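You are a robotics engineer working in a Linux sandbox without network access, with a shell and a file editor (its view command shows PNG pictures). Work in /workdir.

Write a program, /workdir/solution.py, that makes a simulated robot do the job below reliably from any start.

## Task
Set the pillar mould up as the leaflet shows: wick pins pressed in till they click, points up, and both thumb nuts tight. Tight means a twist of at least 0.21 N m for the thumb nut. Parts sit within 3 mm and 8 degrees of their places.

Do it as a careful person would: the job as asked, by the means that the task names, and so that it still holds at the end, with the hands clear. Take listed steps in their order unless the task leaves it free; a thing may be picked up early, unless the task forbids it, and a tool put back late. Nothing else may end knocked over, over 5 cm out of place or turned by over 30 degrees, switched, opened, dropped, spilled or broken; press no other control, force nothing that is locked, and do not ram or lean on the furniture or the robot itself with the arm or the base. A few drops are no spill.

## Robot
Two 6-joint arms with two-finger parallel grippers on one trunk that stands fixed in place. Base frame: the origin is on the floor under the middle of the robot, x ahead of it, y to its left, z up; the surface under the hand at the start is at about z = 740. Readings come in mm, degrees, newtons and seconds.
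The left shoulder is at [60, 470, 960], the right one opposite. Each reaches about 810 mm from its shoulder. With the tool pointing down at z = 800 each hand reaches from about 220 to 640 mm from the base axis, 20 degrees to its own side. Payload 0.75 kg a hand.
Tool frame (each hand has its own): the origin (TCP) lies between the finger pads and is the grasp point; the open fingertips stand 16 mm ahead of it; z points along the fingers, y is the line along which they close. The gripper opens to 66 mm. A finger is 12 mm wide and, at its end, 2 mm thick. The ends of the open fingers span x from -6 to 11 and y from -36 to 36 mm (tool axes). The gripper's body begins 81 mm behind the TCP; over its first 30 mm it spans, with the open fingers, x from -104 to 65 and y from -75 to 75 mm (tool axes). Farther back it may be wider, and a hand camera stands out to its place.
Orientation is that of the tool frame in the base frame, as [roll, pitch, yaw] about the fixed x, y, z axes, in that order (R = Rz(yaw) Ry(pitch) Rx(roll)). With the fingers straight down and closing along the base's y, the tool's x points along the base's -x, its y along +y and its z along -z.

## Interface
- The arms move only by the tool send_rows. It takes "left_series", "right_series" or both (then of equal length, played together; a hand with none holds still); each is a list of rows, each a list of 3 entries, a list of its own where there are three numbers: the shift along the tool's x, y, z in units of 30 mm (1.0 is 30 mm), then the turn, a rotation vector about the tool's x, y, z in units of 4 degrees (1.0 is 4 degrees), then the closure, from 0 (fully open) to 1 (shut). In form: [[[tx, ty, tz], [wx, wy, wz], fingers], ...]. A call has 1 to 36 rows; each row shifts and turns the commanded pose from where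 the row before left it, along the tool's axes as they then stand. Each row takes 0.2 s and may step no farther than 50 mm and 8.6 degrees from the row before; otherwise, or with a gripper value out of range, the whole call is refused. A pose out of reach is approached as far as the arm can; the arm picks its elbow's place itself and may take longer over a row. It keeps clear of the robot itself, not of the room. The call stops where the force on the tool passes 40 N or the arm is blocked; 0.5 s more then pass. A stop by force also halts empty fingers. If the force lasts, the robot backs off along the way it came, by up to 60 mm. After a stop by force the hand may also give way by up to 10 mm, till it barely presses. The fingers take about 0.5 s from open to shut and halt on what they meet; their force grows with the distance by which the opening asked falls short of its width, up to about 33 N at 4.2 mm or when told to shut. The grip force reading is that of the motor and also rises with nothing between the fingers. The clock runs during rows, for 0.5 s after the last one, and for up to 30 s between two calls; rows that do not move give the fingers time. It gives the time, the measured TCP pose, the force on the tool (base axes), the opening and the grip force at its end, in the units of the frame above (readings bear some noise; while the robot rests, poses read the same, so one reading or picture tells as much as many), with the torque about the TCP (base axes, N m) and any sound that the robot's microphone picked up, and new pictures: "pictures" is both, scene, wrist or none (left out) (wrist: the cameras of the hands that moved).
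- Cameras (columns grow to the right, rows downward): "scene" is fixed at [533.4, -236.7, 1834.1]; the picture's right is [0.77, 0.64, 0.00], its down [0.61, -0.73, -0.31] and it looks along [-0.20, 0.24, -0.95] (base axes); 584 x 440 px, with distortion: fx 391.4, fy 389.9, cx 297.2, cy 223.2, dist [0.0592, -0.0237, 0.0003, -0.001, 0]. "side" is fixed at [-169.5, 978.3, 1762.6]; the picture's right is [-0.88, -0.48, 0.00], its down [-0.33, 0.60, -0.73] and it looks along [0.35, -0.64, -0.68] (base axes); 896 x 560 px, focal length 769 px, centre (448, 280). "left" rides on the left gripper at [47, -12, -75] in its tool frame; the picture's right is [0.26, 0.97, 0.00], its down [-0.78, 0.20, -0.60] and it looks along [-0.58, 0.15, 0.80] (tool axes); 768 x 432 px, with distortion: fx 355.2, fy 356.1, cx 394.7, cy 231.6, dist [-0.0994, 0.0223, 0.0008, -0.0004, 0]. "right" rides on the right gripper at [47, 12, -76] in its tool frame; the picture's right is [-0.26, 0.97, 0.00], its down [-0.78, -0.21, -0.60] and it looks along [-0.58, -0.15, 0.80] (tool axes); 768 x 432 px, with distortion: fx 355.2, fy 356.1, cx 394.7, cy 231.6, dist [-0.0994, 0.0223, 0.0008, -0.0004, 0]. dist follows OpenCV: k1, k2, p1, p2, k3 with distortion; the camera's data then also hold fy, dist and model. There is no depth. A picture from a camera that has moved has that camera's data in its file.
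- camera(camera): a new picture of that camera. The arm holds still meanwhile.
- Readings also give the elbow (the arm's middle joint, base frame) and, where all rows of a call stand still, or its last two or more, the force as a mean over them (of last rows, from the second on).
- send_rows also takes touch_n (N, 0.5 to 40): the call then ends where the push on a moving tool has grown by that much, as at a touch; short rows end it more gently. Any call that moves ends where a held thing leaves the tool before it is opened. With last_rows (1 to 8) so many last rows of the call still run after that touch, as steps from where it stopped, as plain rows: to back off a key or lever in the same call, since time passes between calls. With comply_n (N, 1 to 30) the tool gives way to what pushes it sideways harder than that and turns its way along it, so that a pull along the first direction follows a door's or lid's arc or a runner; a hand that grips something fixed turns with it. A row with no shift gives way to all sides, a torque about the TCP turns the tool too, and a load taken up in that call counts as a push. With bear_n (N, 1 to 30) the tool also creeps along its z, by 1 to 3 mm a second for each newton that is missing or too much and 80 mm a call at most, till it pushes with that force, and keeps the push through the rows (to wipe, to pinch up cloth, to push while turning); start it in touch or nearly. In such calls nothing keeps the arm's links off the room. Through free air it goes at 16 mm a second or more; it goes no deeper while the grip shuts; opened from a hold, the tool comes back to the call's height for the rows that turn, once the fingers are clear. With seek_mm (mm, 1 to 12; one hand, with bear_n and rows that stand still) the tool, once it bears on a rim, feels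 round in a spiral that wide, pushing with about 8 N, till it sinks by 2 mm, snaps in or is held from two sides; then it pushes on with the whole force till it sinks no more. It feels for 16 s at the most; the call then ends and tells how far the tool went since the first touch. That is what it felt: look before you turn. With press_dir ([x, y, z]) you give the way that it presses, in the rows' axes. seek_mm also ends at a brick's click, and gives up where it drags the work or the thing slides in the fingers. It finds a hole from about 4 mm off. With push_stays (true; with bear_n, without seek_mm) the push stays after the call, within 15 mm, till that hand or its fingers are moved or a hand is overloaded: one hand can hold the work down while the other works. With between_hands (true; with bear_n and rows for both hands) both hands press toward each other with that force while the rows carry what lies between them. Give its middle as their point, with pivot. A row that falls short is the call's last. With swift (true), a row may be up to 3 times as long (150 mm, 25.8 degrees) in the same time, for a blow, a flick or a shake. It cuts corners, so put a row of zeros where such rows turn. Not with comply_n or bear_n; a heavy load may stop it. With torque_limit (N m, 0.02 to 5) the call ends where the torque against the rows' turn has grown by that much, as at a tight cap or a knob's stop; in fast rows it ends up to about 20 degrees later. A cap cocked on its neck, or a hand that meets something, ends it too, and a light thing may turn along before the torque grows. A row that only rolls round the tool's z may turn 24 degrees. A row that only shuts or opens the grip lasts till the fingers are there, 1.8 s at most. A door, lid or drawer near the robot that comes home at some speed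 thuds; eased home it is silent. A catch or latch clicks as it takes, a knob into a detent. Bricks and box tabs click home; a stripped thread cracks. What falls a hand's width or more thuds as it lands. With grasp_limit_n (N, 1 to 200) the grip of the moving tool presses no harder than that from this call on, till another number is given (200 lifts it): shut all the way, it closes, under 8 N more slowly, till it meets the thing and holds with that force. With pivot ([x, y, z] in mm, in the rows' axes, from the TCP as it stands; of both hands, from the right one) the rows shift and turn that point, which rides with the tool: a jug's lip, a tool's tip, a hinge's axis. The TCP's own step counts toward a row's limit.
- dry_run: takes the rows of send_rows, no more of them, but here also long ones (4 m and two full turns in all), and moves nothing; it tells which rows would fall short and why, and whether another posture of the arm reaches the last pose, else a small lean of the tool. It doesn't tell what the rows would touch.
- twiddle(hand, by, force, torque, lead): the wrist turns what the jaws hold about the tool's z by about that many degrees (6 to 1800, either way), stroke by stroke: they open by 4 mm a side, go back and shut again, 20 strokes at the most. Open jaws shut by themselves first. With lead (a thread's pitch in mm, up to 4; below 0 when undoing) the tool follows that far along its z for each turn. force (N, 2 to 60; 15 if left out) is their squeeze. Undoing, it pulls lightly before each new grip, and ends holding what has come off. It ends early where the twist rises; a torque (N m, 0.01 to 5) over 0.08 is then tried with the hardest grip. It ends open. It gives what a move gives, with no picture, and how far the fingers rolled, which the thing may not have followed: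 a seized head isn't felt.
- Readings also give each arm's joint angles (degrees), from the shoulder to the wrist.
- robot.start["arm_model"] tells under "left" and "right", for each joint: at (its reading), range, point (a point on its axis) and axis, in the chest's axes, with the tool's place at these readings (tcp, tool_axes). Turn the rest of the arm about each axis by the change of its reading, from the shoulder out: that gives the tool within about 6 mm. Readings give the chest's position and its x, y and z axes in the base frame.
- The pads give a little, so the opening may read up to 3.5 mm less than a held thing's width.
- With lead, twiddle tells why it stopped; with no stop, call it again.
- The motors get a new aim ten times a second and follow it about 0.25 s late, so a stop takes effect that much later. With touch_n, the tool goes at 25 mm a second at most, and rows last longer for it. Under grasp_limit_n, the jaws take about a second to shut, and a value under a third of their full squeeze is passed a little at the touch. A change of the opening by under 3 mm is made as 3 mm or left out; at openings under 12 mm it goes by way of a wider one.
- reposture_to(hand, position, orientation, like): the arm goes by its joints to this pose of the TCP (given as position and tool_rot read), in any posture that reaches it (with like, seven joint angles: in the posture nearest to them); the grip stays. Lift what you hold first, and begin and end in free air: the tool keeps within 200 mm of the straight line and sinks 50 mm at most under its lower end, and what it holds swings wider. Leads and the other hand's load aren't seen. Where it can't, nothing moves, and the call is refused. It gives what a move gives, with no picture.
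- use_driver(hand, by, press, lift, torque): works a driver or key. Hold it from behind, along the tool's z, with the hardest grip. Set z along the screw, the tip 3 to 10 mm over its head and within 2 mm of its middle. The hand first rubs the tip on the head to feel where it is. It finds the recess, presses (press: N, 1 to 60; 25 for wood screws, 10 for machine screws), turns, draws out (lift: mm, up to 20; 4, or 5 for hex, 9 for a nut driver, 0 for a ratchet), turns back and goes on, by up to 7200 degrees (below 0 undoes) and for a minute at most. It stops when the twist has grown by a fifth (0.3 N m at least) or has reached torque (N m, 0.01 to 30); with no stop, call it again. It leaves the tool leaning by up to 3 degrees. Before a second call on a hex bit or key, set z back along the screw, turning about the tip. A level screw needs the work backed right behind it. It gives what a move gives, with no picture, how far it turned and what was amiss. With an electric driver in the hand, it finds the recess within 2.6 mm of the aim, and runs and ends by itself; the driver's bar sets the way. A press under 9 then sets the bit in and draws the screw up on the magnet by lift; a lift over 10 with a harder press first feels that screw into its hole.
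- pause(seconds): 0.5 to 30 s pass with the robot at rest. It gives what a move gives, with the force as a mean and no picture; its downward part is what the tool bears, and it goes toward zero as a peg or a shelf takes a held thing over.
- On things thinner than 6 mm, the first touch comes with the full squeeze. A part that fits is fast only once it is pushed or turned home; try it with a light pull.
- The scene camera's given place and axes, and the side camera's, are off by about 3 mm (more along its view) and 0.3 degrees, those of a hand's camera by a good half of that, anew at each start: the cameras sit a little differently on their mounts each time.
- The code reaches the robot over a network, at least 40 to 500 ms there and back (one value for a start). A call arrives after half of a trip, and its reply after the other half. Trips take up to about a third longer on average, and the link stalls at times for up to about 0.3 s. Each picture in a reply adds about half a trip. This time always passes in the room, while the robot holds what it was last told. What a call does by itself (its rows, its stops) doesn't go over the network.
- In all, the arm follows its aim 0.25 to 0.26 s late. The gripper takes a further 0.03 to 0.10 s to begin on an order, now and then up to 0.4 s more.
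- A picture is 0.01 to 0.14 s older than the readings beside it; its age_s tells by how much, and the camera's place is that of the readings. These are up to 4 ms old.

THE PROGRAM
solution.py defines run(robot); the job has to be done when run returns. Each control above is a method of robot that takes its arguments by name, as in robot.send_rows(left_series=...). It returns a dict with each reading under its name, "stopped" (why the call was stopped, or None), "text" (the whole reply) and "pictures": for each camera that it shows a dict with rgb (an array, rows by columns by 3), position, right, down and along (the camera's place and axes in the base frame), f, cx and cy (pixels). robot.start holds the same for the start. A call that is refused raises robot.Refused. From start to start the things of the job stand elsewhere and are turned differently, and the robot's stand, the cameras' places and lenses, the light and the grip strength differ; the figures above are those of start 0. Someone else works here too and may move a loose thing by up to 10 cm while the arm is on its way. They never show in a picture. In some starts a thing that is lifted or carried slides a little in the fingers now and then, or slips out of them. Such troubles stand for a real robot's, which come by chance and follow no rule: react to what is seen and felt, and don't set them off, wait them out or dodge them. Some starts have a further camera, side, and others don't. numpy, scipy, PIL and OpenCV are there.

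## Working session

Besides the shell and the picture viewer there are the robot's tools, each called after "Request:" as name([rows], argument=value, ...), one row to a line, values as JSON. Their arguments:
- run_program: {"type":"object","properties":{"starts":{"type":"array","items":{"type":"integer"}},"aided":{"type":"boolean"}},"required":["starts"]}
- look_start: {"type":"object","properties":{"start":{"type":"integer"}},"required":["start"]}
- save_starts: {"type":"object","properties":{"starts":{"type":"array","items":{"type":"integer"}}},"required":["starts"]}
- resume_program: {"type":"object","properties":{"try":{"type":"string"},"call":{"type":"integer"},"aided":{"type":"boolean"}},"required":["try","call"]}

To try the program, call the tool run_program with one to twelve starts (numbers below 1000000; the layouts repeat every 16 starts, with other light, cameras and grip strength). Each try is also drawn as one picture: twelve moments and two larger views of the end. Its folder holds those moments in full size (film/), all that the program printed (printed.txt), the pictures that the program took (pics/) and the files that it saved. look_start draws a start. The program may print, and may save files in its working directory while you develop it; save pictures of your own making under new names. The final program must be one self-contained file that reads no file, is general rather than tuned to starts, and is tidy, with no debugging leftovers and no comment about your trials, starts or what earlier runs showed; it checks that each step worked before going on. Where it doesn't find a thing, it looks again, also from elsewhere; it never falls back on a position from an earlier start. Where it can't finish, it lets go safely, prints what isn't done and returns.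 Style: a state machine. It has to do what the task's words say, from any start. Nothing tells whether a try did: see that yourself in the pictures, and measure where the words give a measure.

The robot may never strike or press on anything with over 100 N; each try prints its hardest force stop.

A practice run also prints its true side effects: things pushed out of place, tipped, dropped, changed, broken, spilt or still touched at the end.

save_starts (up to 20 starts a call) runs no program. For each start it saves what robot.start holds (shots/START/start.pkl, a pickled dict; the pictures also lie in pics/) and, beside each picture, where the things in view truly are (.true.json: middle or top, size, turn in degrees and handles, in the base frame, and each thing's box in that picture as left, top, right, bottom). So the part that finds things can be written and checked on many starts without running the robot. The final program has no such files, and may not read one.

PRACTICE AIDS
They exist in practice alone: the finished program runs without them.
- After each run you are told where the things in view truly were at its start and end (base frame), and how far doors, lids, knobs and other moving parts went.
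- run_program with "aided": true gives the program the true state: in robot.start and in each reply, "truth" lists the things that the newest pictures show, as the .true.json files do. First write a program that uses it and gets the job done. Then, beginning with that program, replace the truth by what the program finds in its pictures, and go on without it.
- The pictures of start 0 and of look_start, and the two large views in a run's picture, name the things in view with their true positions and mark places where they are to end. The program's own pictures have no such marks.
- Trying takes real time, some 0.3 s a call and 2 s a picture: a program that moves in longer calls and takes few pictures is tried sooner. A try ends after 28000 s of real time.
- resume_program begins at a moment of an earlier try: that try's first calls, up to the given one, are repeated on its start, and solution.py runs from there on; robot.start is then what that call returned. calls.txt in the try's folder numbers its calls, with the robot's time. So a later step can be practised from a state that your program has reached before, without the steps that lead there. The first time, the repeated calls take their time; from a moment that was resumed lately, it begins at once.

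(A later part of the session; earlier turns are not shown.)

```bash
cd /workdir && cat src/60_skills.py
```

```text
# ---------------------------------------------------------------- picking, placing, pulling and tightening

TILTS = range(0, 60, 5)
LOOK_HEIGHT, NEAREST, FARTHEST, TOPPLED = 45.0, 200.0, 850.0, 35.0
TIGHT, TIGHT_ENOUGH = 0.40, 0.29
POST_HANDLES = [(78, 17.8), (129, 8)]


def rest_pose(arm, swing=0.0):
    return pose(arm.shoulder + 175 * heading(swing * arm.mirror) + (0, 0, 100), pointing(swing * arm.mirror))


def pinch(height, yaw, tilt):
    """The tool's pose when the middle of its pads is at this height on the z axis."""
    axes = pointing(yaw, tilt)
    return pose(np.array([0, 0, height]) - axes @ PADS, axes)


def lies_low(part, place):
    """Whether the fingertips have to go down to what a part rests on."""
    return part.grip < 20 or part is PIN and lean_of(place) > TOPPLED


def next_aim(middle, misses, leeway):
    """Where best to try for an opening that should be near middle, after misses at these places."""
    def catch(points):
        return 0.95 / (1 + (np.linalg.norm((points[:, None] - aims)[..., :2], axis=2) / leeway) ** 6)

    line = np.linspace(-3, 3, 25) * leeway
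    aims = box(line, line, [0]) + middle
    odds = np.exp(-((aims - middle) ** 2).sum(1) / leeway ** 2) * (1 - catch(np.reshape(misses, (-1, 3)))).prod(0)
    return aims[(catch(aims) @ odds).argmax()]


class Move:
    """How an arm takes a thing: the tool's pose in the thing's frame after the grip, and its pose and opening before it."""

    def __init__(self, arm, thing, held, take=None, opening=None):
        self.arm, self.thing, self.held, self.take, self.opening = arm, thing, held, take, opening


class Hands:
    """What the two arms can do with the things in the room."""

    def __init__(self, robot):
        self.robot, self.room, self.views = robot, Room(), []
        self.arms = self.left, self.right = Arm(robot, "left"), Arm(robot, "right")

    def park(self, arm, swing=0.0):
        if norm(arm.tool[:3, 3] - rest_pose(arm, swing)[:3, 3]) > 60:
            self.room.travel(arm, rest_pose(arm, swing))

    def travel(self, arm, goal):
        self.park(self.left if arm is self.right else self.right)
        self.room.travel(arm, goal)

    def nearest_arms(self, point):
        return sorted(self.arms, key=lambda arm: norm(point[:2] - arm.shoulder[:2]))

    def best_spin(self, arm, thing, place, grasp, opening, lift, margin=2.0):
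        """The best turn of a grasp round the thing at place that keeps the tool clear and in reach up to lift, or None."""
        options, jaws, part = [], fingers(opening), thing.model
        for yaw in np.arange(0, 360, part.period):
            tool = place @ pose(rotation=rot_z(yaw)) @ grasp
            if abs(tool[2, 1]) < 0.14 and arm.reaches(tool, margin) and arm.reaches(raised(tool, lift), 0.75 * margin):
                space = min(self.room.clearance(arm, raised(tool, up), jaws, [thing]) for up in (11 * lies_low(part, place), lift / 2, lift))
                if space > margin - 1:
                    options.append((60 / np.clip(space, 1, 20) + (arm.solve(tool)[5] / 70) ** 2, yaw))
        return pose(rotation=rot_z(min(options)[1])) if options else None

    def takes(self, arm, thing, tilts, place=None):
        """Ways to take a thing from a place, the most upright first.

        A far tube with flat sides may be taken short of its axis, and askew, so that it turns as the jaws shut.
        A thing that has strayed among others may be taken with the jaws less wide, and a bar off its middle.
        """
        part, place, strayed = thing.model, thing.resting if place is None else place, thing.last_seen is not None
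        yaw, shorts, skews = {90: (0, (0, 11), (0, 10, -10, 20, -20)), 60: (30, (0, 6), (0, 8, -8))}.get(part.period, (0, [0], [0]))
        heights, openings = [part.grip - 8], [min(part.width + 22, FULL_OPENING)] + [part.width + 11] * strayed
        if lean_of(place) > TOPPLED:
            yaw, shorts, skews, heights = 0, [0], [0], (32, 44, 60, 80, 20, 96) if part is PIN else heights + [part.centre[2]]
        for tilt in tilts:
            variants = ((0, 25, -25, 50, -50), [0]) if part is BAR and strayed else (shorts, skews) if tilt > 40 else ([0], [0])
            for height, short, skew, opening in itertools.product(heights, *variants, openings):
                take, held = (pose(-short * heading(yaw + extra)) @ pinch(height, yaw + extra, tilt) for extra in (skew, 0))
                spin = self.best_spin(arm, thing, place, take, opening, LOOK_HEIGHT)
                if spin is not None:
                    yield Move(arm, thing, spin @ held, spin @ take, opening)
                    break

    def can_land(self, move, goal, lift):
        return self.best_spin(move.arm, move.thing, goal, move.held, move.thing.model.width + 10, lift) is not None

    def landing(self, arm, goal, lift):
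        """How to turn the load, as it now sits between the fingers, to bring it down to goal from lift above it."""
        return self.best_spin(arm, arm.load, goal, inv(arm.hold), arm.load.model.width + 8, lift, 0.2)

    def sight(self, arm, thing, view=None):
        if not self.room.sight(view or arm.look(), arm, thing):
            raise Trouble("the %s is not where it was" % thing.model.name)

    def viewpoints(self, arm, target):
        """Poses of the tool from which its camera looks at a point, each from another side."""
        for swing, tilts in ((0, (15, 30, 45)), (-40, (-10, 5, 20, 35)), (-85, (15, 0, 30)), (40, (20, 5, 35)), (85, (-10, 5, 20))):
            for share, tilt, distance in itertools.product((1, 0.8, 0.6, 0.4, 0.2), tilts, (300, 360, 430)):
                axes = pointing(bearing(target - arm.shoulder) + swing * share, tilt)
                goal = pose(target - axes @ (unit((-0.4, -0.11 * arm.mirror, 0.9)) * distance + arm.mount[:3, 3]), axes)
                if (goal[2, 3] > TABLE + 125 and arm.reaches(goal, 3)
                        and self.room.clearance(arm, goal, fingers(FULL_OPENING), [arm.load], arm.cargo) > 45):
                    yield goal
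                    break

    def inspect(self, thing, arm, **how):
        """Goes to see a thing whole, from elsewhere if need be. Tells whether it was found."""
        for goal in itertools.islice(self.viewpoints(arm, thing.position + (0, 0, 30)), 2):
            self.travel(arm, goal)
            self.views.append(arm.look())
            if self.room.sight(self.views[-1], arm, thing, share=thing.model.plainness, **how):
                return True
        return False

    def overview(self, swing=0.0):
        """A picture of the fixed camera, with the arms out of its way."""
        for arm in self.arms:
            self.park(arm, swing)
        self.views.append(View(self.robot.camera(camera="scene")["pictures"]["scene"], self.left.bulk() + self.right.bulk()))
        return self.views[-1]

    def search(self, thing):
        """Goes to the places where the recent views show something like the thing, till it is found."""
        alike = [other for other in self.room.inventory if PATCHES.get(other.model) == PATCHES.get(thing.model) and not other.carrier]
        tried = []
        while not thing.known:
            places = [place for place in Chart(self.views, self.room.things).candidates(thing.model, 0.2)
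                      if place[0, 3] > NEAREST and all(norm(place[:2, 3] - spot) > 25 for spot in tried)
                      and any(norm((place[:3, 3] - arm.shoulder)[:2]) < FARTHEST for arm in self.arms)]
            if not places or len(tried) > 6:
                thing.fallen = isinstance(thing.model, Part) and thing.last_seen is not None
                raise Trouble("the %s was not found" % thing.model.name)
            tried.append(places[0][:2, 3])
            arm = self.nearest_arms(tried[-1])[0]
            for goal in itertools.islice(self.viewpoints(arm, apply(places[0], (0, 0, 40))), 1):
                self.travel(arm, goal)
                self.views.append(arm.look())
                self.room.identify(self.views[-1], arm, alike, places[0])

    def hunt(self, thing):
        """Looks for a part from all sides: where it was last seen, and then round about."""
        for shift in [np.zeros(3), *ring(180, 0, 5)]:
            target = np.r_[np.clip((thing.last_seen + shift)[:2], self.room.bounds[0] + 60, self.room.bounds[1] - 60), TABLE + 25]
            arm, views = self.nearest_arms(target)[0], []
            arm.grip(FULL_OPENING)
            for goal in self.viewpoints(arm, target):
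                self.travel(arm, goal)
                views.append(arm.look())
            place = Hunt(self.room, arm, views, thing).find(target)
            if place is None:
                continue
            thing.lay(place)
            if thing.model is PIN and norm(thing.middle - apply(self.room.block.place @ thing.home, PIN.centre)) < 17:
                thing.put(thing.home, self.room.block)
            return
        raise Trouble("the %s was not found" % thing.model.name)

    def back_off(self, arm):
        """Lifts a hand clear of the work. It keeps hold of its load, and lets go of anything else."""
        if arm.tool[2, 3] < TABLE + 230:
            arm.press(arm.tool, 0)
            if not arm.load:
                arm.grip(max(arm.opening + 12 * (arm.closure == 1), 20))
            rises = [rise for rise in range(10, 130 if arm.load else 70, 10) if arm.reaches(raised(arm.tool, rise), 1)]
            arm.glide(raised(arm.tool, max(rises, default=0)), 6)

    def check_hold(self, arm, view, backdrop=True):
        """Finds how the load sits between the fingers. A pin's swing shows only against a plain backdrop."""
        prior, pads = inv(arm.mount) @ arm.hold, inv(arm.hold) @ pose((2, 0, 10), rot((90, 0, 0)))
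        if arm.load.model is PIN and arm.load.fallen:
            fit = fit_between_pads(view, prior, pads, PIN.marks, self.room.covers(view, arm, arm.load), 0.5, (0,))
        elif arm.load.model is PIN:
            blots = [(self.room.base.place, seat) for seat in SEATS.values()] + [(self.room.block.place, hole) for hole in HOLES]
            fit = fit_held_pin(view, prior, pads, pin_end(view, prior, blots) if backdrop else None)
        else:
            for turns in (range(-12, 13, 3), range(-60, 61, 4)):
                fit = fit_between_pads(view, prior, pads, arm.load.model.marks, self.room.covers(view, arm, arm.load), 2, turns)
                if fit.good(0.7, 15):
                    break
        if fit.good(0.5, 15):
            arm.hold = arm.mount @ fit.pose
        return fit

    def pick(self, move):
        """Takes a thing up, unless it turns out to lie the other way round. Tells whether it did."""
        arm, thing, part = move.arm, move.thing, move.thing.model
        arm.grip(FULL_OPENING)
        self.travel(arm, raised(thing.resting @ move.take, LOOK_HEIGHT))
        view = arm.look()
        if thing.carrier is self.room.block:
            self.sight(arm, thing.carrier, view)
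        self.sight(arm, thing, view)
        if part is PIN and thing.fallen and not self.room.check_point(view, thing):
            return False
        arm.closure = 1 - move.opening / FULL_OPENING
        above = raised(thing.resting @ move.take, 28)
        arm.glide(above, 8)
        arm.settle(above, across=1.5, along=3)
        self.sight(arm, thing)
        goal, low = (thing.resting if thing.fallen else thing.place) @ move.take, not thing.carrier and lies_low(part, thing.place)
        if low:
            arm.touch_down(goal, 15)
        if not low or arm.tool[2, 3] < goal[2, 3] - 6:
            arm.glide(raised(goal, 3), 6)
            arm.settle(goal, across=0.8, along=1.0)
        elif part is PIN and abs(lean_of(thing.place) - 90) < 6:
            goal = raised(goal, apply(arm.tool, fingers(0)[0].corners)[:, 2].min() + PIN.width / 2 - apply(goal, PADS)[2])
        arm.grip(0)
        if not arm.holds(part.width):
            raise Trouble("the fingers missed the %s" % part.name)
        arm.load, arm.hold = thing, from_twist(twist_of(inv(arm.tool) @ goal) * (1, 0, 1, 0, 1, 0)) @ inv(move.held)
        arm.glide(pose((Z_AXIS if thing.fallen else thing.place[:3, 2]) * part.lift) @ arm.tool, 5)
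        return True

    def let_go(self, arm, rise):
        arm.press(arm.tool, 0)
        arm.grip(arm.opening + 10.5)
        arm.glide(raised(arm.tool, rise), 8)

    def set_down(self, arm, spot):
        """Sets the load down on a spot, which may be the one on its holder. An upright pin goes into its hole."""
        thing = arm.load
        if thing.model is PIN and lean_of(spot) < TOPPLED:
            if not self.fit(arm, self.room.block, raised(thing.home, PIN_DROP)):
                raise Trouble("the wick pin did not go back into the block")
            return thing.put(thing.home, self.room.block)
        spin, on_holder = self.landing(arm, spot, 35), thing.carrier and np.allclose(spot, thing.place)
        if spin is None:
            raise Trouble("the %s cannot be set down there" % thing.model.name)
        self.travel(arm, raised(spot @ spin, 35) @ inv(arm.hold))
        self.check_hold(arm, arm.look())
        if not arm.touch_down(spot @ spin @ inv(arm.hold), 33 if on_holder else 15):
            raise Trouble("something is in the way of the %s" % thing.model.name)
        if not on_holder:
            thing.lay(pose((arm.tool @ arm.hold - spot)[:3, 3] * (1, 1, 0)) @ spot)
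        self.let_go(arm, 35)
        self.sight(arm, thing)

    def hover(self, arm, holder, seat):
        """Holds the load over its seat, or beside it where the seat would not show, and finds both.

        Gives the seat, turned to suit the arm, or None if no turn does.
        """
        part, spin, goal = arm.load.model, None, None
        asides = [(26, 0, -34)] if holder.model is BLOCK else [(0, aside * arm.mirror, 0) for aside in (36, -36) if part is BAR]
        for _ in range(5):
            lift, last = part.hover(-np.degrees(np.arcsin(arm.hold[0, 2]))), goal
            if spin is None or not arm.reaches(raised(holder.place @ seat @ spin, lift) @ inv(arm.hold)):
                spin = self.landing(arm, holder.place @ seat, lift)
            if spin is None:
                return None
            goal = raised(holder.place @ seat @ spin, lift) @ inv(arm.hold)
            goal = next(filter(arm.reaches, (goal @ pose(aside) for aside in asides)), goal)
            if last is not None and norm(((goal - arm.tool) @ arm.hold)[:3, 3] * (1, 1, 0.5)) < (3 if part is PIN else 6):
                break
            self.travel(arm, goal)
            arm.settle(goal, arm.hold[:3, 3], 2, 3)
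            view = arm.look()
            if not self.room.sight(view, arm, holder) and part not in TUBES.values():
                raise Trouble("the %s is not where it was" % holder.model.name)
            if part in (WASHER, NUT):
                self.room.refine(view, arm, holder, [STUDS[int(seat[0, 3] > 0)]], (0.7, 0.7, 0.2, 0.02, 0.02, 0.1))
            self.check_hold(arm, view)
        return seat @ spin

    def draw_near(self, arm, base, seat):
        """Lowers the load from a high hover, and looks again. Tells whether it has kept its place between the fingers."""
        hold = arm.hold
        arm.glide(raised(base.place @ seat, arm.load.model.entry + 16) @ inv(hold), 6)
        view = arm.look()
        self.check_hold(arm, view, backdrop=False)
        self.room.refine(view, arm, base, BASE.marks, (0.7, 0.7, 0.3, 0.05, 0.05, 0.2))
        ray = unit(apply(hold, 2 * arm.load.model.centre) - arm.mount[:3, 3])
        if norm(np.cross((arm.hold - hold)[:3, 3], ray)) < 1.2:
            arm.hold = hold
        return arm.hold is hold

    def probe(self, arm, door):
        """Lowers the load's foot gently through door. Tells how far it got below it."""
        part, foot, goal, level = arm.load.model, arm.hold[:3, 3], door @ inv(arm.hold), door[2, 3]
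        arm.clicked = False
        arm.glide(arm.swung(goal, foot, level + 9), 3)
        for floor, across, heights in ((6, part.leeway / 3, [4.5]), (3, part.leeway / 2, [0.5, -3])):
            arm.line_up(goal, foot, level + floor, across, across / 2 if part is BAR else 0.8)
            depth = level - arm.swing(foot, *(level + height for height in heights))
        return depth if depth > 4.5 else level - arm.swing(foot, level - 5.5, level - 7.5)

    def sink(self, arm, door):
        """Lowers the load from door to its seat, and looks whether it is there."""
        part = arm.load.model
        home = at_height(arm.tool, (door @ inv(arm.hold))[2, 3] - part.entry)
        arm.glide(raised(home, 2 if part is WASHER else 0), 3, False)
        self.check_hold(arm, arm.look())
        miss = inv(door) @ arm.tool @ arm.hold
        height = miss[2, 3] + part.entry + (part is BAR) * SEAT_X["hexagonal"] * abs(miss[2, 0])
        return norm(miss[:2, 3]) < 6 and height < (13 if part in (WASHER, BAR) else 6.5)

    def click(self, arm, door):
        """Presses a pin home. It is pressed hard only once it is in its bore, where it cannot swing away."""
        goal = door @ inv(arm.hold)
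        for force, depth in ((1, 0.8), (2, 2), (3, 2.8), (4, 3.5), (6, 3.5), (8, 3.5), (10, 3.5), (12, 3.5)):
            if not arm.clicked and depth < goal[2, 3] - arm.tool[2, 3] < 21:
                arm.press(goal, force)
        return arm.clicked

    def fit(self, arm, holder, site):
        """Sets the load on its site on the base or the block, and tells whether it went on.

        The camera judges distance worst, so the height at which a miss comes to rest corrects the aim along its ray.
        """
        part, misses, on_base = arm.load.model, [], holder.model is BASE
        for _ in range(9):
            seat = self.hover(arm, holder, site)
            if seat is None:
                return False
            above, ray = arm.tool, (arm.tool @ arm.mount - raised(holder.place @ seat, part.entry))[:3, 3]
            if on_base and part.hover(0) > 100 and not self.draw_near(arm, holder, seat) and part is PIN:
                continue
            seen = raised(holder.place @ seat, part.entry)
            rise = np.clip(0.7 * max((miss[2] for miss in misses[-3:]), default=0), -1.5, 1.5) * (part is not BAR)
            door = pose(next_aim(ray / ray[2] * rise, misses, part.leeway)) @ seen
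            entered = self.probe(arm, door) > (0.5 if part.leeway > 2 else 4)
            misses.append((arm.tool @ arm.hold - seen)[:3, 3])
            if self.click(arm, door) if part is PIN and on_base else entered and self.sink(arm, door):
                arm.load.put(seat, holder)
                self.let_go(arm, max(TABLE + POST_TOP + 25 - arm.tool[2, 3], 30))
                return True
            arm.glide(at_height(arm.tool, above[2, 3]), 6)
        return False

    def pull(self, base, post, direction, length):
        """Slides the base by one of its posts, with a pad behind the post where that can be done.

        That end is eased up off the table, as the base would else tip over its long edge.
        """
        def path(height, yaw, tilt):
            return [stand_pose(pulled(stand_of(base), post, direction, part)[0]) @ pose((post, 0, 0)) @ pinch(height, yaw, tilt)
                    for part in np.linspace(0, length + 3, int(length / 7) + 2)]

        nuts = [nut for nut in self.room.of(NUT) if nut.carrier is base and abs(nut.seat[0, 3] - post) < 10]
        handles = [(nuts[0].seat[2, 3] + 9, NUT.width)] if nuts else POST_HANDLES
        options, force = [], unit(heading(direction) * (1, 0.4, 0))
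        for arm, (height, width), tilt, yaw in itertools.product(self.arms, handles, (0, 15, 30, 45), range(0, 360, 15)):
            tools, rise = path(height, yaw, tilt), POST_TOP + 25 - height
            checks = [raised(tools[0], rise), raised(tools[-1], rise), tools[0], tools[len(tools) // 2], tools[-1]]
            if all(arm.reaches(tool, 2) for tool in checks) and np.ptp([arm.solve(tool)[5] for tool in checks]) < 150:
                jaws, riders = fingers(width + 18), [thing for thing in self.room.things if base in (thing, thing.carrier)]
                space = min(self.room.clearance(arm, tools[0], jaws, [base] + nuts),
                            *(self.room.clearance(arm, tool, jaws, riders) - 10 for tool in checks))
                if space > 2:
                    cost = tilt / 20 + height / 50 + (arm.solve(checks[3])[5] / 110) ** 2 + 10 / min(space, 10)
                    options.append((cost + 5 * (force @ heading(yaw)) ** 2, arm, width, rise, (height, yaw, tilt)))
        if not options:
            return False
        _, arm, width, rise, grasp = min(options, key=lambda option: option[0])
        arm.grip(FULL_OPENING)
        self.travel(arm, raised(path(*grasp)[0], rise))
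        self.sight(arm, base)
        tools, tool_base = path(*grasp), inv(path(*grasp)[0]) @ base.place
        arm.grip(width + 18)
        arm.settle(raised(tools[0], rise), across=2.5, along=5)
        arm.glide(raised(tools[0], 2), 8)
        arm.settle(tools[0], across=1.2, along=2)
        arm.grip(0)
        lag = lead = np.zeros(6)
        tools = [at_height(tool, arm.tool[2, 3] + 2.5) for tool in tools]
        for leg in [tools[:1]] * 2 + [tools[first:first + 5] for first in range(1, len(tools), 5)] + [[raised(tools[-1], -2.5)] * 2]:
            if not arm.holds(width) or norm(arm.jacobian(arm.joints)[:3] @ lag) > 50:
                break
            arm.follow(np.linspace(lead, lag, len(leg) + 1)[1:] + [arm.solve(tool) for tool in leg], False)
            lead, lag = lag, lag + 0.8 * (arm.solve(leg[-1]) - arm.joints)
            base.place = at_height(levelled(arm.tool @ tool_base), TABLE)
        arm.press(arm.tool, 0)
        arm.grip(width + 18)
        arm.glide(raised(arm.tool, rise), 8)
        arm.grip(FULL_OPENING)
        if not self.inspect(base, arm, radius=16, turns=range(-24, 25, 2), pivot=pose((post, 0, 0))):
            raise Trouble("the base is not where it was pulled to")
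        return True

    def free_roll(self, arm, nut):
        """The longest run of tool poses round a nut that is in reach and clear, in the clockwise order."""
        tools = [levelled(nut.place) @ pose((0, 0, NUT.grip), pointing(yaw)) for yaw in range(0, 360, 10)]
        tools.sort(key=lambda tool: arm.mirror * arm.solve(tool)[5])
        riders = [thing for thing in self.room.things if nut.carrier in (thing, thing.carrier)]
        runs = itertools.groupby(tools, lambda tool: arm.reaches(raised(tool, 30), 1.5) and abs(arm.solve(tool)[5]) < 158
                                 and self.room.clearance(arm, tool, [], riders) > 20)
        return max([list(run) for clear, run in runs if clear], key=len, default=[])

    def wring(self, arm, room):
        """Turns on in small steps, by room at most, till the twist is ample or the pads slip. Tells the greatest twist."""
        twists, most = [0, 0], 0
        for _ in range(int(min(room, 50) / 1.5)):
            arm.roll(1.5, 1)
            twists.append(arm.twist)
            most = max(most, np.mean(twists[-3:]))
            if most >= TIGHT or most >= max(TIGHT_ENOUGH, np.mean(twists[-3:]) + 0.05) or not arm.holds(NUT.width):
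                break
        return most

    def tighten(self, arm, nut):
        """Screws a nut down, stroke by stroke, till it bears the wanted twist in two different grips.

        The fingers do not follow it all the way down, as they would then meet the bar.
        """
        tools = self.free_roll(arm, nut)
        stroke, axes = 10.0 * (len(tools) - 1), tools[0][:3, :3]
        arm.grip(FULL_OPENING)
        self.travel(arm, raised(tools[0], 30))
        view = arm.look()
        self.sight(arm, nut.carrier, view)
        self.sight(arm, nut, view)
        goal = pose(nut.position + (0, 0, NUT.grip + 1), axes)
        arm.settle(raised(goal, 28), across=2.5, along=4)
        arm.grip(NUT.width + 14)
        arm.glide(raised(goal, 3), 6)
        arm.settle(goal)
        first, firm_grips = arm.joints[5], 0
        for _ in range(int(3600 / stroke) + 3):
            arm.grip(0)
            if not arm.holds(NUT.width):
                raise Trouble("the fingers missed the thumb nut")
            arm.press(arm.tool, 1)
            free = not firm_grips and arm.roll(stroke - 20, 10, torque_limit=0.15) and arm.twist < 0.15
            twist = 0 if free else self.wring(arm, stroke - arm.mirror * (arm.joints[5] - first))
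            if free:
                arm.press(arm.tool, 0)
            arm.grip(NUT.width + 14)
            firm_grips = (firm_grips + 1) * (twist >= TIGHT_ENOUGH)
            if firm_grips == 2:
                arm.glide(raised(arm.tool, 35), 8)
                nut.put(at_height(nut.seat, NUT_HOME), nut.carrier)
                return
            turned = arm.mirror * (arm.joints[5] - first)
            arm.roll(60 * (firm_grips and turned < 30) - turned, 23)
            if abs(arm.tool[2, 3] - goal[2, 3] + 2) > 3:
                arm.settle(at_height(arm.tool, goal[2, 3] - 2.5), across=1.2)
        raise Trouble("the thumb nut did not get tight")

    def calibrate(self, arm, base):
        """Looks at the base from several sides, to learn how far the arm's readings are off."""
        mounts, sightings, rough = [], [], base.place
        for goal in list(self.viewpoints(arm, base.position + (0, 0, 30))):
            self.travel(arm, goal)
            view = arm.look()
            mounts += [fit.pose for fit in [fit_mount(view, arm.mount)] if fit.good()]
            if mounts:
                arm.mount = inv(pose(np.median(mounts, axis=0)[:3, 3], mounts[0][:3, :3]))
            covers, prior, fits = self.room.covers(view, arm, base), inv(arm.tool @ arm.mount) @ base.place, []
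            for turn in (0,) if sightings else (0, 180):
                start = sweep(view, prior, BASE.marks[:3], covers, *((15, (0,)) if sightings else (60, turn + np.arange(-8, 9, 4))))
                fits.append(fit_outline(view, start, BASE.marks, covers, start, (30, 30, 10, 3, 3, 5), (20, 12, 7, 4, 2.5)))
            fit = max(fits, key=lambda fit: fit.only((0, 2)).share)
            if fit.good(0.75, 100) and fit.only((0, 2)).good(0.7):
                sightings.append((arm.joints, fit))
                self.views += [view] * (len(sightings) > 2)
                if abs(wrap(yaw_of(view.place @ fit.pose) - yaw_of(rough))) > 90:
                    rough = rough @ pose(rotation=rot_z(180))
                arm.offsets, base.place = solve_offsets(arm, sightings, rough)
        return len(sightings) >= 3
```

```bash
cd /workdir && cat src/30_arm.py src/40_room.py
```

```text
# ---------------------------------------------------------------- one arm

DOWN = np.diag([-1.0, 1.0, -1.0])
UPPER_ARM, FOREARM, HAND = np.array([59.55, 0.0, 300.0]), 300.0, 199.7
JOINT_RANGE = np.array([[-170, 170], [-95, 68], [36, 165], [-165, 165], [8, 122], [-168, 168]])
JOINT_PLAY = np.array([0.3, 2.1, 0.8, 0.3, 0.3, 0.35])
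JOINT_STIFFNESS = np.radians([130.0, 130.0, 231.0, 30.0, 70.0, 15.0])
FULL_OPENING, ARM_SPAN = 66.0, 578.0


class Trouble(Exception):
    """A step did not work."""


class Arm:
    """Drives one arm. Friction lets each joint rest anywhere in a band about its aim; the aims make up for that."""

    def __init__(self, robot, side):
        self.robot, self.side = robot, side
        self.mirror = 1 if side == "right" else -1
        self.shoulder = np.array([60.0, -470.0 * self.mirror, 960.0])
        self.offsets = np.zeros(6)
        self.sag, self.play = np.array([0, 0.5, 0, 0, 0, 0]), JOINT_PLAY.copy()
        self.closure, self.load, self.hold, self.clicked = 0.0, None, None, False
        self.read(robot.start)
        self.aim = self.joints.copy()
        self.mount = inv(self.tool) @ View(robot.start["pictures"][side]).place

    def links(self, joints):
        """The elbow, the wrist and the tool's pose."""
        turn = rot_z(self.mirror * joints[0]) @ rot_y(joints[1])
        elbow = self.shoulder + turn @ UPPER_ARM
        turn = turn @ rot_y(joints[2])
        wrist = elbow + FOREARM * turn[:, 2]
        turn = turn @ rot_z(self.mirror * joints[3]) @ rot_y(joints[4]) @ rot_z(self.mirror * joints[5])
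        return elbow, wrist, pose(wrist + HAND * turn[:, 2], turn)

    def forward(self, joints):
        return self.links(joints)[2]

    def inverse(self, tool):
        """Joint angles for a pose; the elbow comes out straight where the pose is too far."""
        wrist = tool[:3, 3] - HAND * tool[:3, 2] - self.shoulder
        upper, crank = norm(UPPER_ARM), np.arctan2(UPPER_ARM[0], UPPER_ARM[2])
        bend = np.arccos(np.clip((wrist @ wrist - upper ** 2 - FOREARM ** 2) / (2 * upper * FOREARM), -1, 1))
        lean = np.arctan2(norm(wrist[:2]), wrist[2]) - np.arctan2(FOREARM * np.sin(bend), upper + FOREARM * np.cos(bend))
        rest = (rot_z(bearing(wrist)) @ rot_y(np.degrees(lean + bend))).T @ tool[:3, :3]
        return np.array([self.mirror * bearing(wrist), np.degrees(lean - crank), np.degrees(bend + crank),
                         self.mirror * bearing(rest[:2, 2]), np.degrees(np.arccos(np.clip(rest[2, 2], -1, 1))),
                         self.mirror * bearing((-rest[2, 0], rest[2, 1]))])

    def solve(self, tool):
        return self.inverse(tool) - self.offsets

    def reaches(self, tool, margin=0.0):
        """Whether the joints get to a pose with so many degrees to spare, and the hand is then off the robot's body."""
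        joints = self.solve(tool)
        within = (joints > JOINT_RANGE[:, 0] + margin * np.array([1, 1, 2, 1, 1, 1])) & (joints < JOINT_RANGE[:, 1] - margin)
        return bool(within.all() and tool[0, 3] > 150 and norm((tool[:3, 3] - self.shoulder)[:2]) > 150)

    def jacobian(self, joints):
        """Shift (mm) and turn (degrees) of the tool for a degree of each joint."""
        here = self.forward(joints)
        moved = [self.forward(joints + 0.01 * step) for step in np.eye(6)]
        return np.array([np.r_[there[:3, 3] - here[:3, 3], rotvec(there[:3, :3] @ here[:3, :3].T)] for there in moved]).T / 0.01

    @property
    def tool(self):
        return self.forward(self.joints + self.offsets)

    @property
    def cargo(self):
        return self.load and (self.load.model, self.hold)

    def bulk(self):
        """The corners of the fingers, the gripper with its camera, and the links."""
        joints, cube = [self.shoulder - 100 * Z_AXIS, *self.links(self.joints)[:2]], box(*[(-50, 50)] * 3)
        return ([apply(self.tool, solid.corners) for solid in fingers(self.opening) + GRIPPER]
                + [apply(self.tool @ self.mount, cube)] + [np.vstack([a + cube, b + cube]) for a, b in zip(joints, joints[1:])])

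    def read(self, reply):
        turn = Rotation.from_euler("xyz", reply[self.side + "_tool_rot"], degrees=True).as_matrix()
        self.joints = self.inverse(pose(reply[self.side + "_position"], turn))
        self.opening = reply[self.side + "_gripper_width"]
        self.twist = -turn[:, 2] @ reply[self.side + "_wrist_torque"]

    def send_rows(self, rows, **options):
        """Tells whether all rows were run."""
        for first in range(0, len(rows), 36):
            series, way = rows[first:first + 36], [self.forward(self.aim)]
            reply = self.robot.send_rows(**{self.side + "_series": series}, **options)
            self.read(reply)
            self.clicked |= bool(re.search("heard.*(snap|click)", reply["text"]))
            stopped = reply["stopped"] or "out of reach" in reply["text"]
            for shift, turn, _ in series:
                way.append(way[-1] @ pose(np.multiply(shift, 30), rot(np.multiply(turn, 4))))
            self.aim = self.joints.copy() if stopped else self.inverse(way[-1])
            if self.load and not self.holds(self.load.model.width):
                thing, self.load, points = self.load, None, np.array(way)[:, :3, 3]
                thing.lose(points[max(np.linalg.norm(points - self.tool[:3, 3], axis=1).argmin() - 3, 0)], fallen=True)
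                raise Trouble("the %s slipped out" % thing.model.name)
            if stopped:
                return False
        return True

    def holds(self, width):
        return -min(0.7 * width, 4.5) < self.opening - width < 2 + 0.15 * width

    def send(self, aims):
        """Runs through joint aims, a row or more for each."""
        rows, last = [], self.forward(self.aim)
        for aim in aims:
            goal = self.forward(aim)
            twist = twist_of(inv(last) @ goal)
            count = int(max(norm(twist[:3]) / 48, norm(twist[3:]) / 8.4)) + 1
            for step in range(count):
                shift = rot(-twist[3:] * step / count) @ twist[:3] / count
                rows.append([(shift / 30).tolist(), (twist[3:] / count / 4).tolist(), self.closure])
            last = goal
        if not self.send_rows(rows):
            raise Trouble("the %s arm was stopped" % self.side)

    def roll(self, angle, step, **options):
        """Turns the last joint alone, clockwise as seen along the fingers."""
        count = int(abs(angle) / step) + 1
        return self.send_rows([[[0, 0, 0], [0, 0, turn / 4], self.closure] for turn in [float(angle) / count] * count + [0]], **options)

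    def follow(self, path, learn=True):
        """Moves the joints along a path, taking up each joint's play before it has to turn."""
        if np.min(path, axis=0)[4] < min(JOINT_RANGE[4, 0], self.joints[4]) - 1:
            raise Trouble("the %s wrist would have to flip" % self.side)
        start = last = self.joints
        lean = np.clip(2 * (self.aim + self.sag - self.joints) / self.play, -0.6, 0.6)
        aims = []
        for joints in path:
            lean, before = np.where(np.abs(joints - last) > 0.01, np.sign(joints - last), lean), lean
            if not aims and (np.abs(lean - before) * self.play).max() > 1:
                aims.append(last - self.sag + 0.4 * lean * self.play)
            aims.append(joints - self.sag + 0.5 * lean * self.play)
            last = joints
        self.send(aims + aims[-1:])
        if learn:
            miss = np.clip(self.joints - last, -4, 4) * (np.abs(lean) == 1)
            if np.abs(last - start).max() > 4:
                self.sag += miss
            else:
                self.sag += 0.5 * miss
                self.play = np.clip(self.play - 0.2 * lean * miss, 0.6 * JOINT_PLAY, 1.7 * JOINT_PLAY)

    def nudge(self, goal, point=(0, 0, 0), slack=(0.3, 0.3, 1.0, 0.6, 0.6, 0.4)):
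        """A small correction of the tool's point, by those joints that are worth the risk of moving them."""
        tool, slopes = self.tool, self.jacobian(self.joints + self.offsets)
        slopes[:3] += np.cross(np.radians(slopes[3:].T), tool[:3, :3] @ point).T
        slopes /= np.array(slack)[:, None]
        error = np.r_[apply(goal, point) - apply(tool, point), rotvec(goal[:3, :3] @ tool[:3, :3].T)] / slack
        lean = self.aim + self.sag - self.joints
        options = []
        for used in itertools.product((0, 1), repeat=6):
            step = np.linalg.lstsq(slopes * used, error, rcond=None)[0] * used
            doubt = np.where(step * lean < 0, 0.05 + 0.06 * self.play, 0.04) * used
            options.append((norm(error - slopes @ step) ** 2 + norm(slopes * doubt) ** 2, step))
        self.follow([self.joints + min(options[1:], key=lambda option: option[0])[1]])

    def glide(self, goal, step=15.0, learn=True):
        """Moves the tool along a straight line."""
        start = self.tool
        twist = twist_of(inv(start) @ goal)
        count = int(max(norm(twist[:3]) / step, norm(twist[3:]) / 6)) + 1
        self.follow([self.solve(start @ from_twist(twist * (k + 1) / count)) for k in range(count)], learn)

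    def settle(self, goal, point=(0, 0, 0), across=0.6, along=1.5, tries=8):
        """Nudges the tool's point to within so many mm of its goal, sideways and in height."""
        for _ in range(tries):
            miss = apply(goal, point) - apply(self.tool, point)
            if norm(miss[:2]) < across and abs(miss[2]) < along and norm(twist_of(inv(goal) @ self.tool)[3:]) < 1:
                return True
            self.nudge(goal, point, (across / 2, across / 2, along / 2, 0.5, 0.5, 0.4))
        return False

    def swung(self, tool, point, height):
        """The pose that the tool gets when the shoulder alone brings its point to this height."""
        joints = self.inverse(tool)
        for _ in range(3):
            spot = apply(self.forward(joints), point)
            joints[1] += np.degrees((spot[2] - height) / norm((spot - self.shoulder)[:2]))
        return self.forward(joints)

    def line_up(self, goal, point, floor, across, turn):
        """Nudges the tool's point, above floor, till a swing of the shoulder alone takes it to goal."""
        for _ in range(10):
            above = self.swung(goal, point, max(apply(self.tool, point)[2], floor))
            lean, twist = np.split(np.abs(twist_of(inv(above) @ self.tool)[3:]), [2])
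            if norm(apply(above, point) - apply(self.tool, point)) < across and norm(lean) < 0.8 and twist < turn:
                break
            self.nudge(above, point, (across / 2, across / 2, 1, 0.5, 0.5, turn / 2))

    def swing(self, point, *heights):
        """Lowers the tool's point by the shoulder alone, which adds no side play. Tells the height that it got to."""
        self.follow([self.solve(self.swung(self.tool, point, height)) for height in heights], False)
        return apply(self.tool, point)[2]

    def touch_down(self, goal, height):
        """Lowers the tool from a height above goal till it rests on something. Tells whether that is about at goal."""
        origin, level = np.zeros(3), goal[2, 3]
        self.glide(self.swung(goal, origin, level + height), 6)
        self.line_up(goal, origin, level + height - 3, 0.8, 1.0)
        for aim in level + np.arange(height - 6, -15, -3):
            if self.swing(origin, aim) > aim + 5:
                break
        self.press(self.tool, 0.5)
        return abs(self.tool[2, 3] - level) < 11

    def press(self, goal, force):
        """Pushes down on what the tool rests on, and keeps the tool over goal."""
        joints = self.solve(at_height(goal, self.tool[2, 3]))
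        slopes = self.jacobian(joints)
        torque = -force * np.degrees(slopes[2]) / 1000
        lean = np.clip(np.linalg.solve(slopes, [0, 0, -20, 0, 0, 0]), -1, 1) * (force > 0)
        aim = joints - self.sag + 0.5 * lean * self.play + torque / JOINT_STIFFNESS
        self.send([(self.aim + aim) / 2, aim, aim])

    def grip(self, opening):
        self.closure, self.load = float(np.clip(1 - opening / FULL_OPENING, 0, 1)), None
        self.send([self.aim] * 2)

    def look(self):
        """A picture of the hand's camera, with the camera's corrected place."""
        view = View(self.robot.camera(camera=self.side)["pictures"][self.side], self.bulk()[:4])
        view.place = self.tool @ self.mount
        return view


# ---------------------------------------------------------------- the things on the table, and ways between them

class Thing:
    """A thing that stands on the table, rides on a carrier, or has fallen. It has no seat while its place is not known."""

    def __init__(self, model, seat=None, carrier=None):
        self.model, self.home, self.last_seen, self.point_evidence = model, seat, None, 0.0
        self.put(seat, carrier)

    def put(self, seat, carrier=None, fallen=False):
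        self.seat, self.carrier, self.fallen = seat, carrier, fallen
        self.foot = TABLE + (seat[2, 3] if carrier else 0)

    def lay(self, place):
        if lean_of(place) < 6 and abs(place[2, 3] - TABLE) < 6:
            self.put(at_height(levelled(place), TABLE))
        else:
            self.put(place, fallen=True)

    def lose(self, last_seen, fallen):
        self.put(None, fallen=fallen)
        self.last_seen, self.point_evidence = last_seen, 0.0

    @property
    def known(self):
        return (self.carrier or self).seat is not None

    @property
    def place(self):
        return self.carrier.place @ self.seat if self.carrier else self.seat

    @place.setter
    def place(self, place):
        self.seat = inv(self.carrier.place) @ place if self.carrier else place

    @property
    def position(self):
        return self.place[:3, 3]

    @property
    def middle(self):
        return apply(self.place, self.model.centre)

    @property
    def resting(self):
        """The pose that a grasp is planned for. A bar that has rolled over an edge is righted by the jaws."""
        if not self.fallen:
            return levelled(self.place)
        roll = bearing(self.place[2, [2, 1]]) * (self.model is BAR)
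        place = self.place @ pose(BAR.centre, rot((-roll, 0, 0))) @ pose(-BAR.centre)
        return raised(place, max(TABLE - apply(place, self.model.cloud)[:, 2].min(), 0))


def gap(a_b, solids_a, cloud_b, solids_b):
    """Distance between two groups of solids, with b's edges given as points."""
    cloud, corners = apply(a_b, cloud_b), apply(inv(a_b), np.vstack([solid.corners for solid in solids_a]))
    return min([solid.distance(cloud).min() for solid in solids_a] + [solid.distance(corners).min() for solid in solids_b])


def pointing(yaw, tilt=0.0):
    """Tool axes: the fingers point down, and by tilt towards the heading yaw, away from the camera's side."""
    return rot_z(yaw) @ rot_y(-tilt) @ DOWN


class Room:
    """What is known about the things, and moves of an arm that keep clear of them."""

    def __init__(self):
        self.inventory = [Thing(model) for model in (LEAFLET, BASE, BOARD, BLOCK, *TUBES.values())]
        self.leaflet, self.base, self.board, self.block = self.inventory[:4]
        self.inventory += [Thing(part, pose(at), holder) for holder in (self.board, self.block) for part, at in STOCK[holder.model]]
        self.bounds = None

    @property
    def things(self):
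        return [thing for thing in self.inventory if thing.known]

    def of(self, *models):
        return [thing for thing in self.things if thing.model in models]

    def spare(self, part):
        return [thing for thing in self.of(part) if thing.carrier is not self.base]

    def levels(self, point):
        """The heights that a part at about this point may rest on, from the lowest up."""
        column = np.linspace((*point[:2], TABLE), point + 15 * Z_AXIS, 40)
        tops = [thing.foot + solid.corners[:, 2].max() for thing in self.things for solid in thing.model.solids
                if solid.distance(apply(inv(thing.place), column)).min() < 6]
        return [TABLE] + sorted(top for top in tops if top < point[2] + 15)

    def clearance(self, arm, tool, jaws, ignore=(), load=None):
        """Distance of the forearm, the gripper and a load (model, pose in the tool) from everything else."""
        elbow, wrist, _ = arm.links(arm.inverse(tool))
        forearm = np.linspace(elbow, wrist, 5)
        groups = [(tool, jaws + GRIPPER, 260.0)]
        if load:
            groups.append((tool @ load[1], load[0].solids, load[0].radius + 30))
        least = 100.0
        for place, solids, radius in groups:
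            corners = apply(place, np.vstack([solid.corners for solid in solids]))
            least = min(least, corners[:, 2].min() - TABLE, *(solid.distance(corners).min() for solid in TRUNK))
            for thing in self.things:
                if thing not in ignore and norm(thing.position - place[:3, 3]) < radius + thing.model.radius:
                    least = min(least, gap(inv(place) @ thing.place, solids, thing.model.cloud, thing.model.solids))
                    if thing.model is LEAFLET:
                        least = min(least, thing.model.solids[0].distance(apply(inv(thing.place), forearm)).min() - 45)
        return least

    def routes(self, arm, goal):
        """Ever wider ways to goal, as lists of joint angles."""
        def above(tool, height, back):
            inward, below = unit((arm.shoulder - tool[:3, 3]) * (1, 1, 0)), arm.solve(tool)
            tool = pose(inward * back) @ raised(tool, max(height - tool[2, 3], 0))
            for _ in range(20):
                if arm.solve(tool)[2] < JOINT_RANGE[2, 0]:
                    tool = pose(inward * 8) @ tool
            joints = np.clip(arm.solve(tool), *JOINT_RANGE.T)
            wrist_flips = np.abs(joints - below)[[3, 5]].max() > 60
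            return np.r_[joints[:3], below[3:]] if wrist_flips else joints

        low = min(arm.tool[2, 3], goal[2, 3])
        if norm(goal[:2, 3] - arm.tool[:2, 3]) < 30:
            yield [arm.joints, arm.solve(goal)]
        else:
            low = max(low, TABLE + POST_TOP + 15 + max(16, arm.load.model.grip if arm.load else 0))
        for back, height in itertools.product((0, 70, 140), np.arange(low, max(1100, low + 50), 40)):
            yield [arm.joints, above(arm.tool, height, back), above(goal, height, back), arm.solve(goal)]

    def travel(self, arm, goal, margin=18.0):
        jaws, ends = fingers(arm.opening), np.array([arm.tool[:3, 3], goal[:3, 3]])
        best, best_path = margin / 3, None
        for route in self.routes(arm, goal):
            path = np.vstack([np.linspace(a, b, int(np.abs((b - a) / (1.5, 1.5, 2, 3, 3, 3.5)).max()) + 2)[1:]
                              for a, b in zip(route, route[1:])])
            least = margin
            for joints in path[np.argsort(np.arange(len(path)) % 5, kind="stable")]:
                tool = arm.forward(joints + arm.offsets)
                allowance = max(0.0, margin - 0.3 * np.linalg.norm(ends - tool[:3, 3], axis=1).min())
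                least = min(least, self.clearance(arm, tool, jaws, [arm.load], arm.cargo) + allowance)
                if least <= best:
                    break
            if least > best:
                best, best_path = least, path
            if best >= margin:
                break
        if best_path is None:
            raise Trouble("no clear way for the %s arm" % arm.side)
        for _, leg in itertools.groupby(best_path[::-1][::2][::-1], lambda joints: norm(arm.forward(joints)[:3, 3] - ends[1]) < 55):
            arm.follow(list(leg))

    def riders(self, thing):
        """The parts on the base, which count as a part of it when it is looked for."""
        return [rider for rider in self.things if thing is self.base is rider.carrier]

    def marks(self, thing):
        plain = [rider for rider in self.riders(thing) if rider.model in (BAR, *TUBES.values())]
        return thing.model.marks + [rider.model.marks[0].moved(rider.seat) for rider in plain]

    def covers(self, view, arm, target):
        """Every solid that may hide the target in this view, with its pose in the camera's frame."""
        cam_room, riders = inv(view.place), self.riders(target)
        found = [(inv(arm.mount), solid) for solid in fingers(arm.opening)]
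        for thing in self.things:
            place = inv(arm.mount) @ arm.hold if thing is arm.load else cam_room @ thing.place
            found += [(None, solid.moved(thing.seat)) if thing in riders else (None if thing is target else place, solid)
                      for solid in thing.model.solids]
        return found

    def match(self, view, arm, thing, place, radius, turns, lean, pivot=np.eye(4)):
        """The best fit of a thing near a place, after a level shift and turn. Its lean may change by about so much."""
        marks, covers, middle = self.marks(thing), self.covers(view, arm, thing), pose(thing.model.centre, place[:3, :3].T)
        start = sweep(view, inv(view.place) @ place, marks, covers, radius, turns, 2.0 if radius < 15 else 3.0, pivot @ middle)
        return fit_outline(view, start, marks, covers, start, (6, 6, 1.4 + lean / 3, lean, lean, 4), (7, 4, 2.5, 2.5), middle)

    def sight(self, view, arm, thing, radius=10.0, turns=(0,), pivot=np.eye(4), share=0.6):
        """Finds a thing near its known place, and notes where it is. Tells how well it fits, or 0."""
        fit, known, lean = Fit(None), at_height(thing.resting, thing.foot), 0.3
        if thing.fallen:
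            known, lean, radius, turns, share = thing.place, 1.5, 14.0, range(-6, 7, 2), 0.55
        elif thing.model is PIN:
            return self.sight_pin(view, arm, thing)
        for rise in (0, -4, 4):
            other = self.match(view, arm, thing, raised(known, rise), radius, turns, lean, pivot)
            fit = other if other.good(fit.share + 0.05) else fit
            if fit.good(0.88):
                break
        if not fit.good(share):
            return 0
        thing.place = view.place @ fit.pose
        return fit.share + fit.only([0]).share

    def refine(self, view, arm, thing, marks, slack):
        """Corrects a thing's place by a little, if enough of the marks shows."""
        start = inv(view.place) @ thing.place
        fit = fit_outline(view, start, marks, self.covers(view, arm, thing), start, slack, (5, 2.5, 2.5))
        if fit.good(0.6, 12):
            thing.place = view.place @ fit.pose

    def sight_pin(self, view, arm, pin):
        """Finds a pin that leans in its hole in the block."""
        covers, prior = self.covers(view, arm, pin), inv(view.place) @ pin.place
        mouth, fits = pose((0, 0, 26)), []
        for lean in [np.zeros(3), *ring(3, 0, 4)]:
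            start = sweep(view, prior @ mouth @ pose(rotation=rot(lean)) @ inv(mouth), PIN.marks, covers, 4, pixels=2.0)
            fits.append(fit_outline(view, start, PIN.marks, covers, prior, (1.5, 1.5, 1, 2, 2, 0.01), (9, 6, 4, 2.5), mouth))
        fit = max(fits, key=lambda fit: fit.share + 0.05 * (fit is fits[0]))
        if fit.good():
            pin.place = view.place @ fit.pose
        return fit.good()

    def check_point(self, view, pin):
        """Tells whether a lying pin has its point at the supposed end. If not, notes that it lies the other way round."""
        def bluntness(place):
            side = unit(np.cross((inv(place) @ view.place)[:3, 3], Z_AXIS))
            points = np.arange(92, 124, 0.5)[:, None, None] * Z_AXIS + np.arange(-6, 6.1, 0.5)[:, None] * side
            pixels = view.project(apply(inv(view.place) @ place, points))
            if np.any((pixels[:48] < 0) | (pixels[:48] > view.size)):
                return 0.63
            slopes = np.gradient(view.colours(pixels, 0.6), axis=1).reshape(len(points), -1)
            steps = np.linalg.norm(slopes[15:55] - slopes[12:52], axis=1)
            end = slopes[steps.argmax():]
            return steps.max() / norm(end[:6].mean(0) - end[19:23].mean(0))

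        flipped = pin.place @ pose(2 * PIN.centre, rot_y(180))
        evidence = pin.point_evidence / 2 + np.clip(bluntness(flipped) - bluntness(pin.place), -0.4, 0.4)
        pin.place, pin.point_evidence = pin.place if evidence >= 0 else flipped, abs(evidence)
        return evidence >= 0

    def identify(self, view, arm, things, place):
        """Notes which of the things, if any, stands at about this place."""
        results = []
        for thing in things:
            before, turns = thing.seat, range(-12, 13, 3) if thing.model.period >= 180 else np.arange(0, thing.model.period, 7.5)
            thing.put(place)
            results.append((self.sight(view, arm, thing, 24, turns, share=thing.model.plainness), thing.place, thing))
            thing.put(before)
        share, place, thing = max(results, key=lambda result: result[0])
        if share:
            thing.put(place)
```

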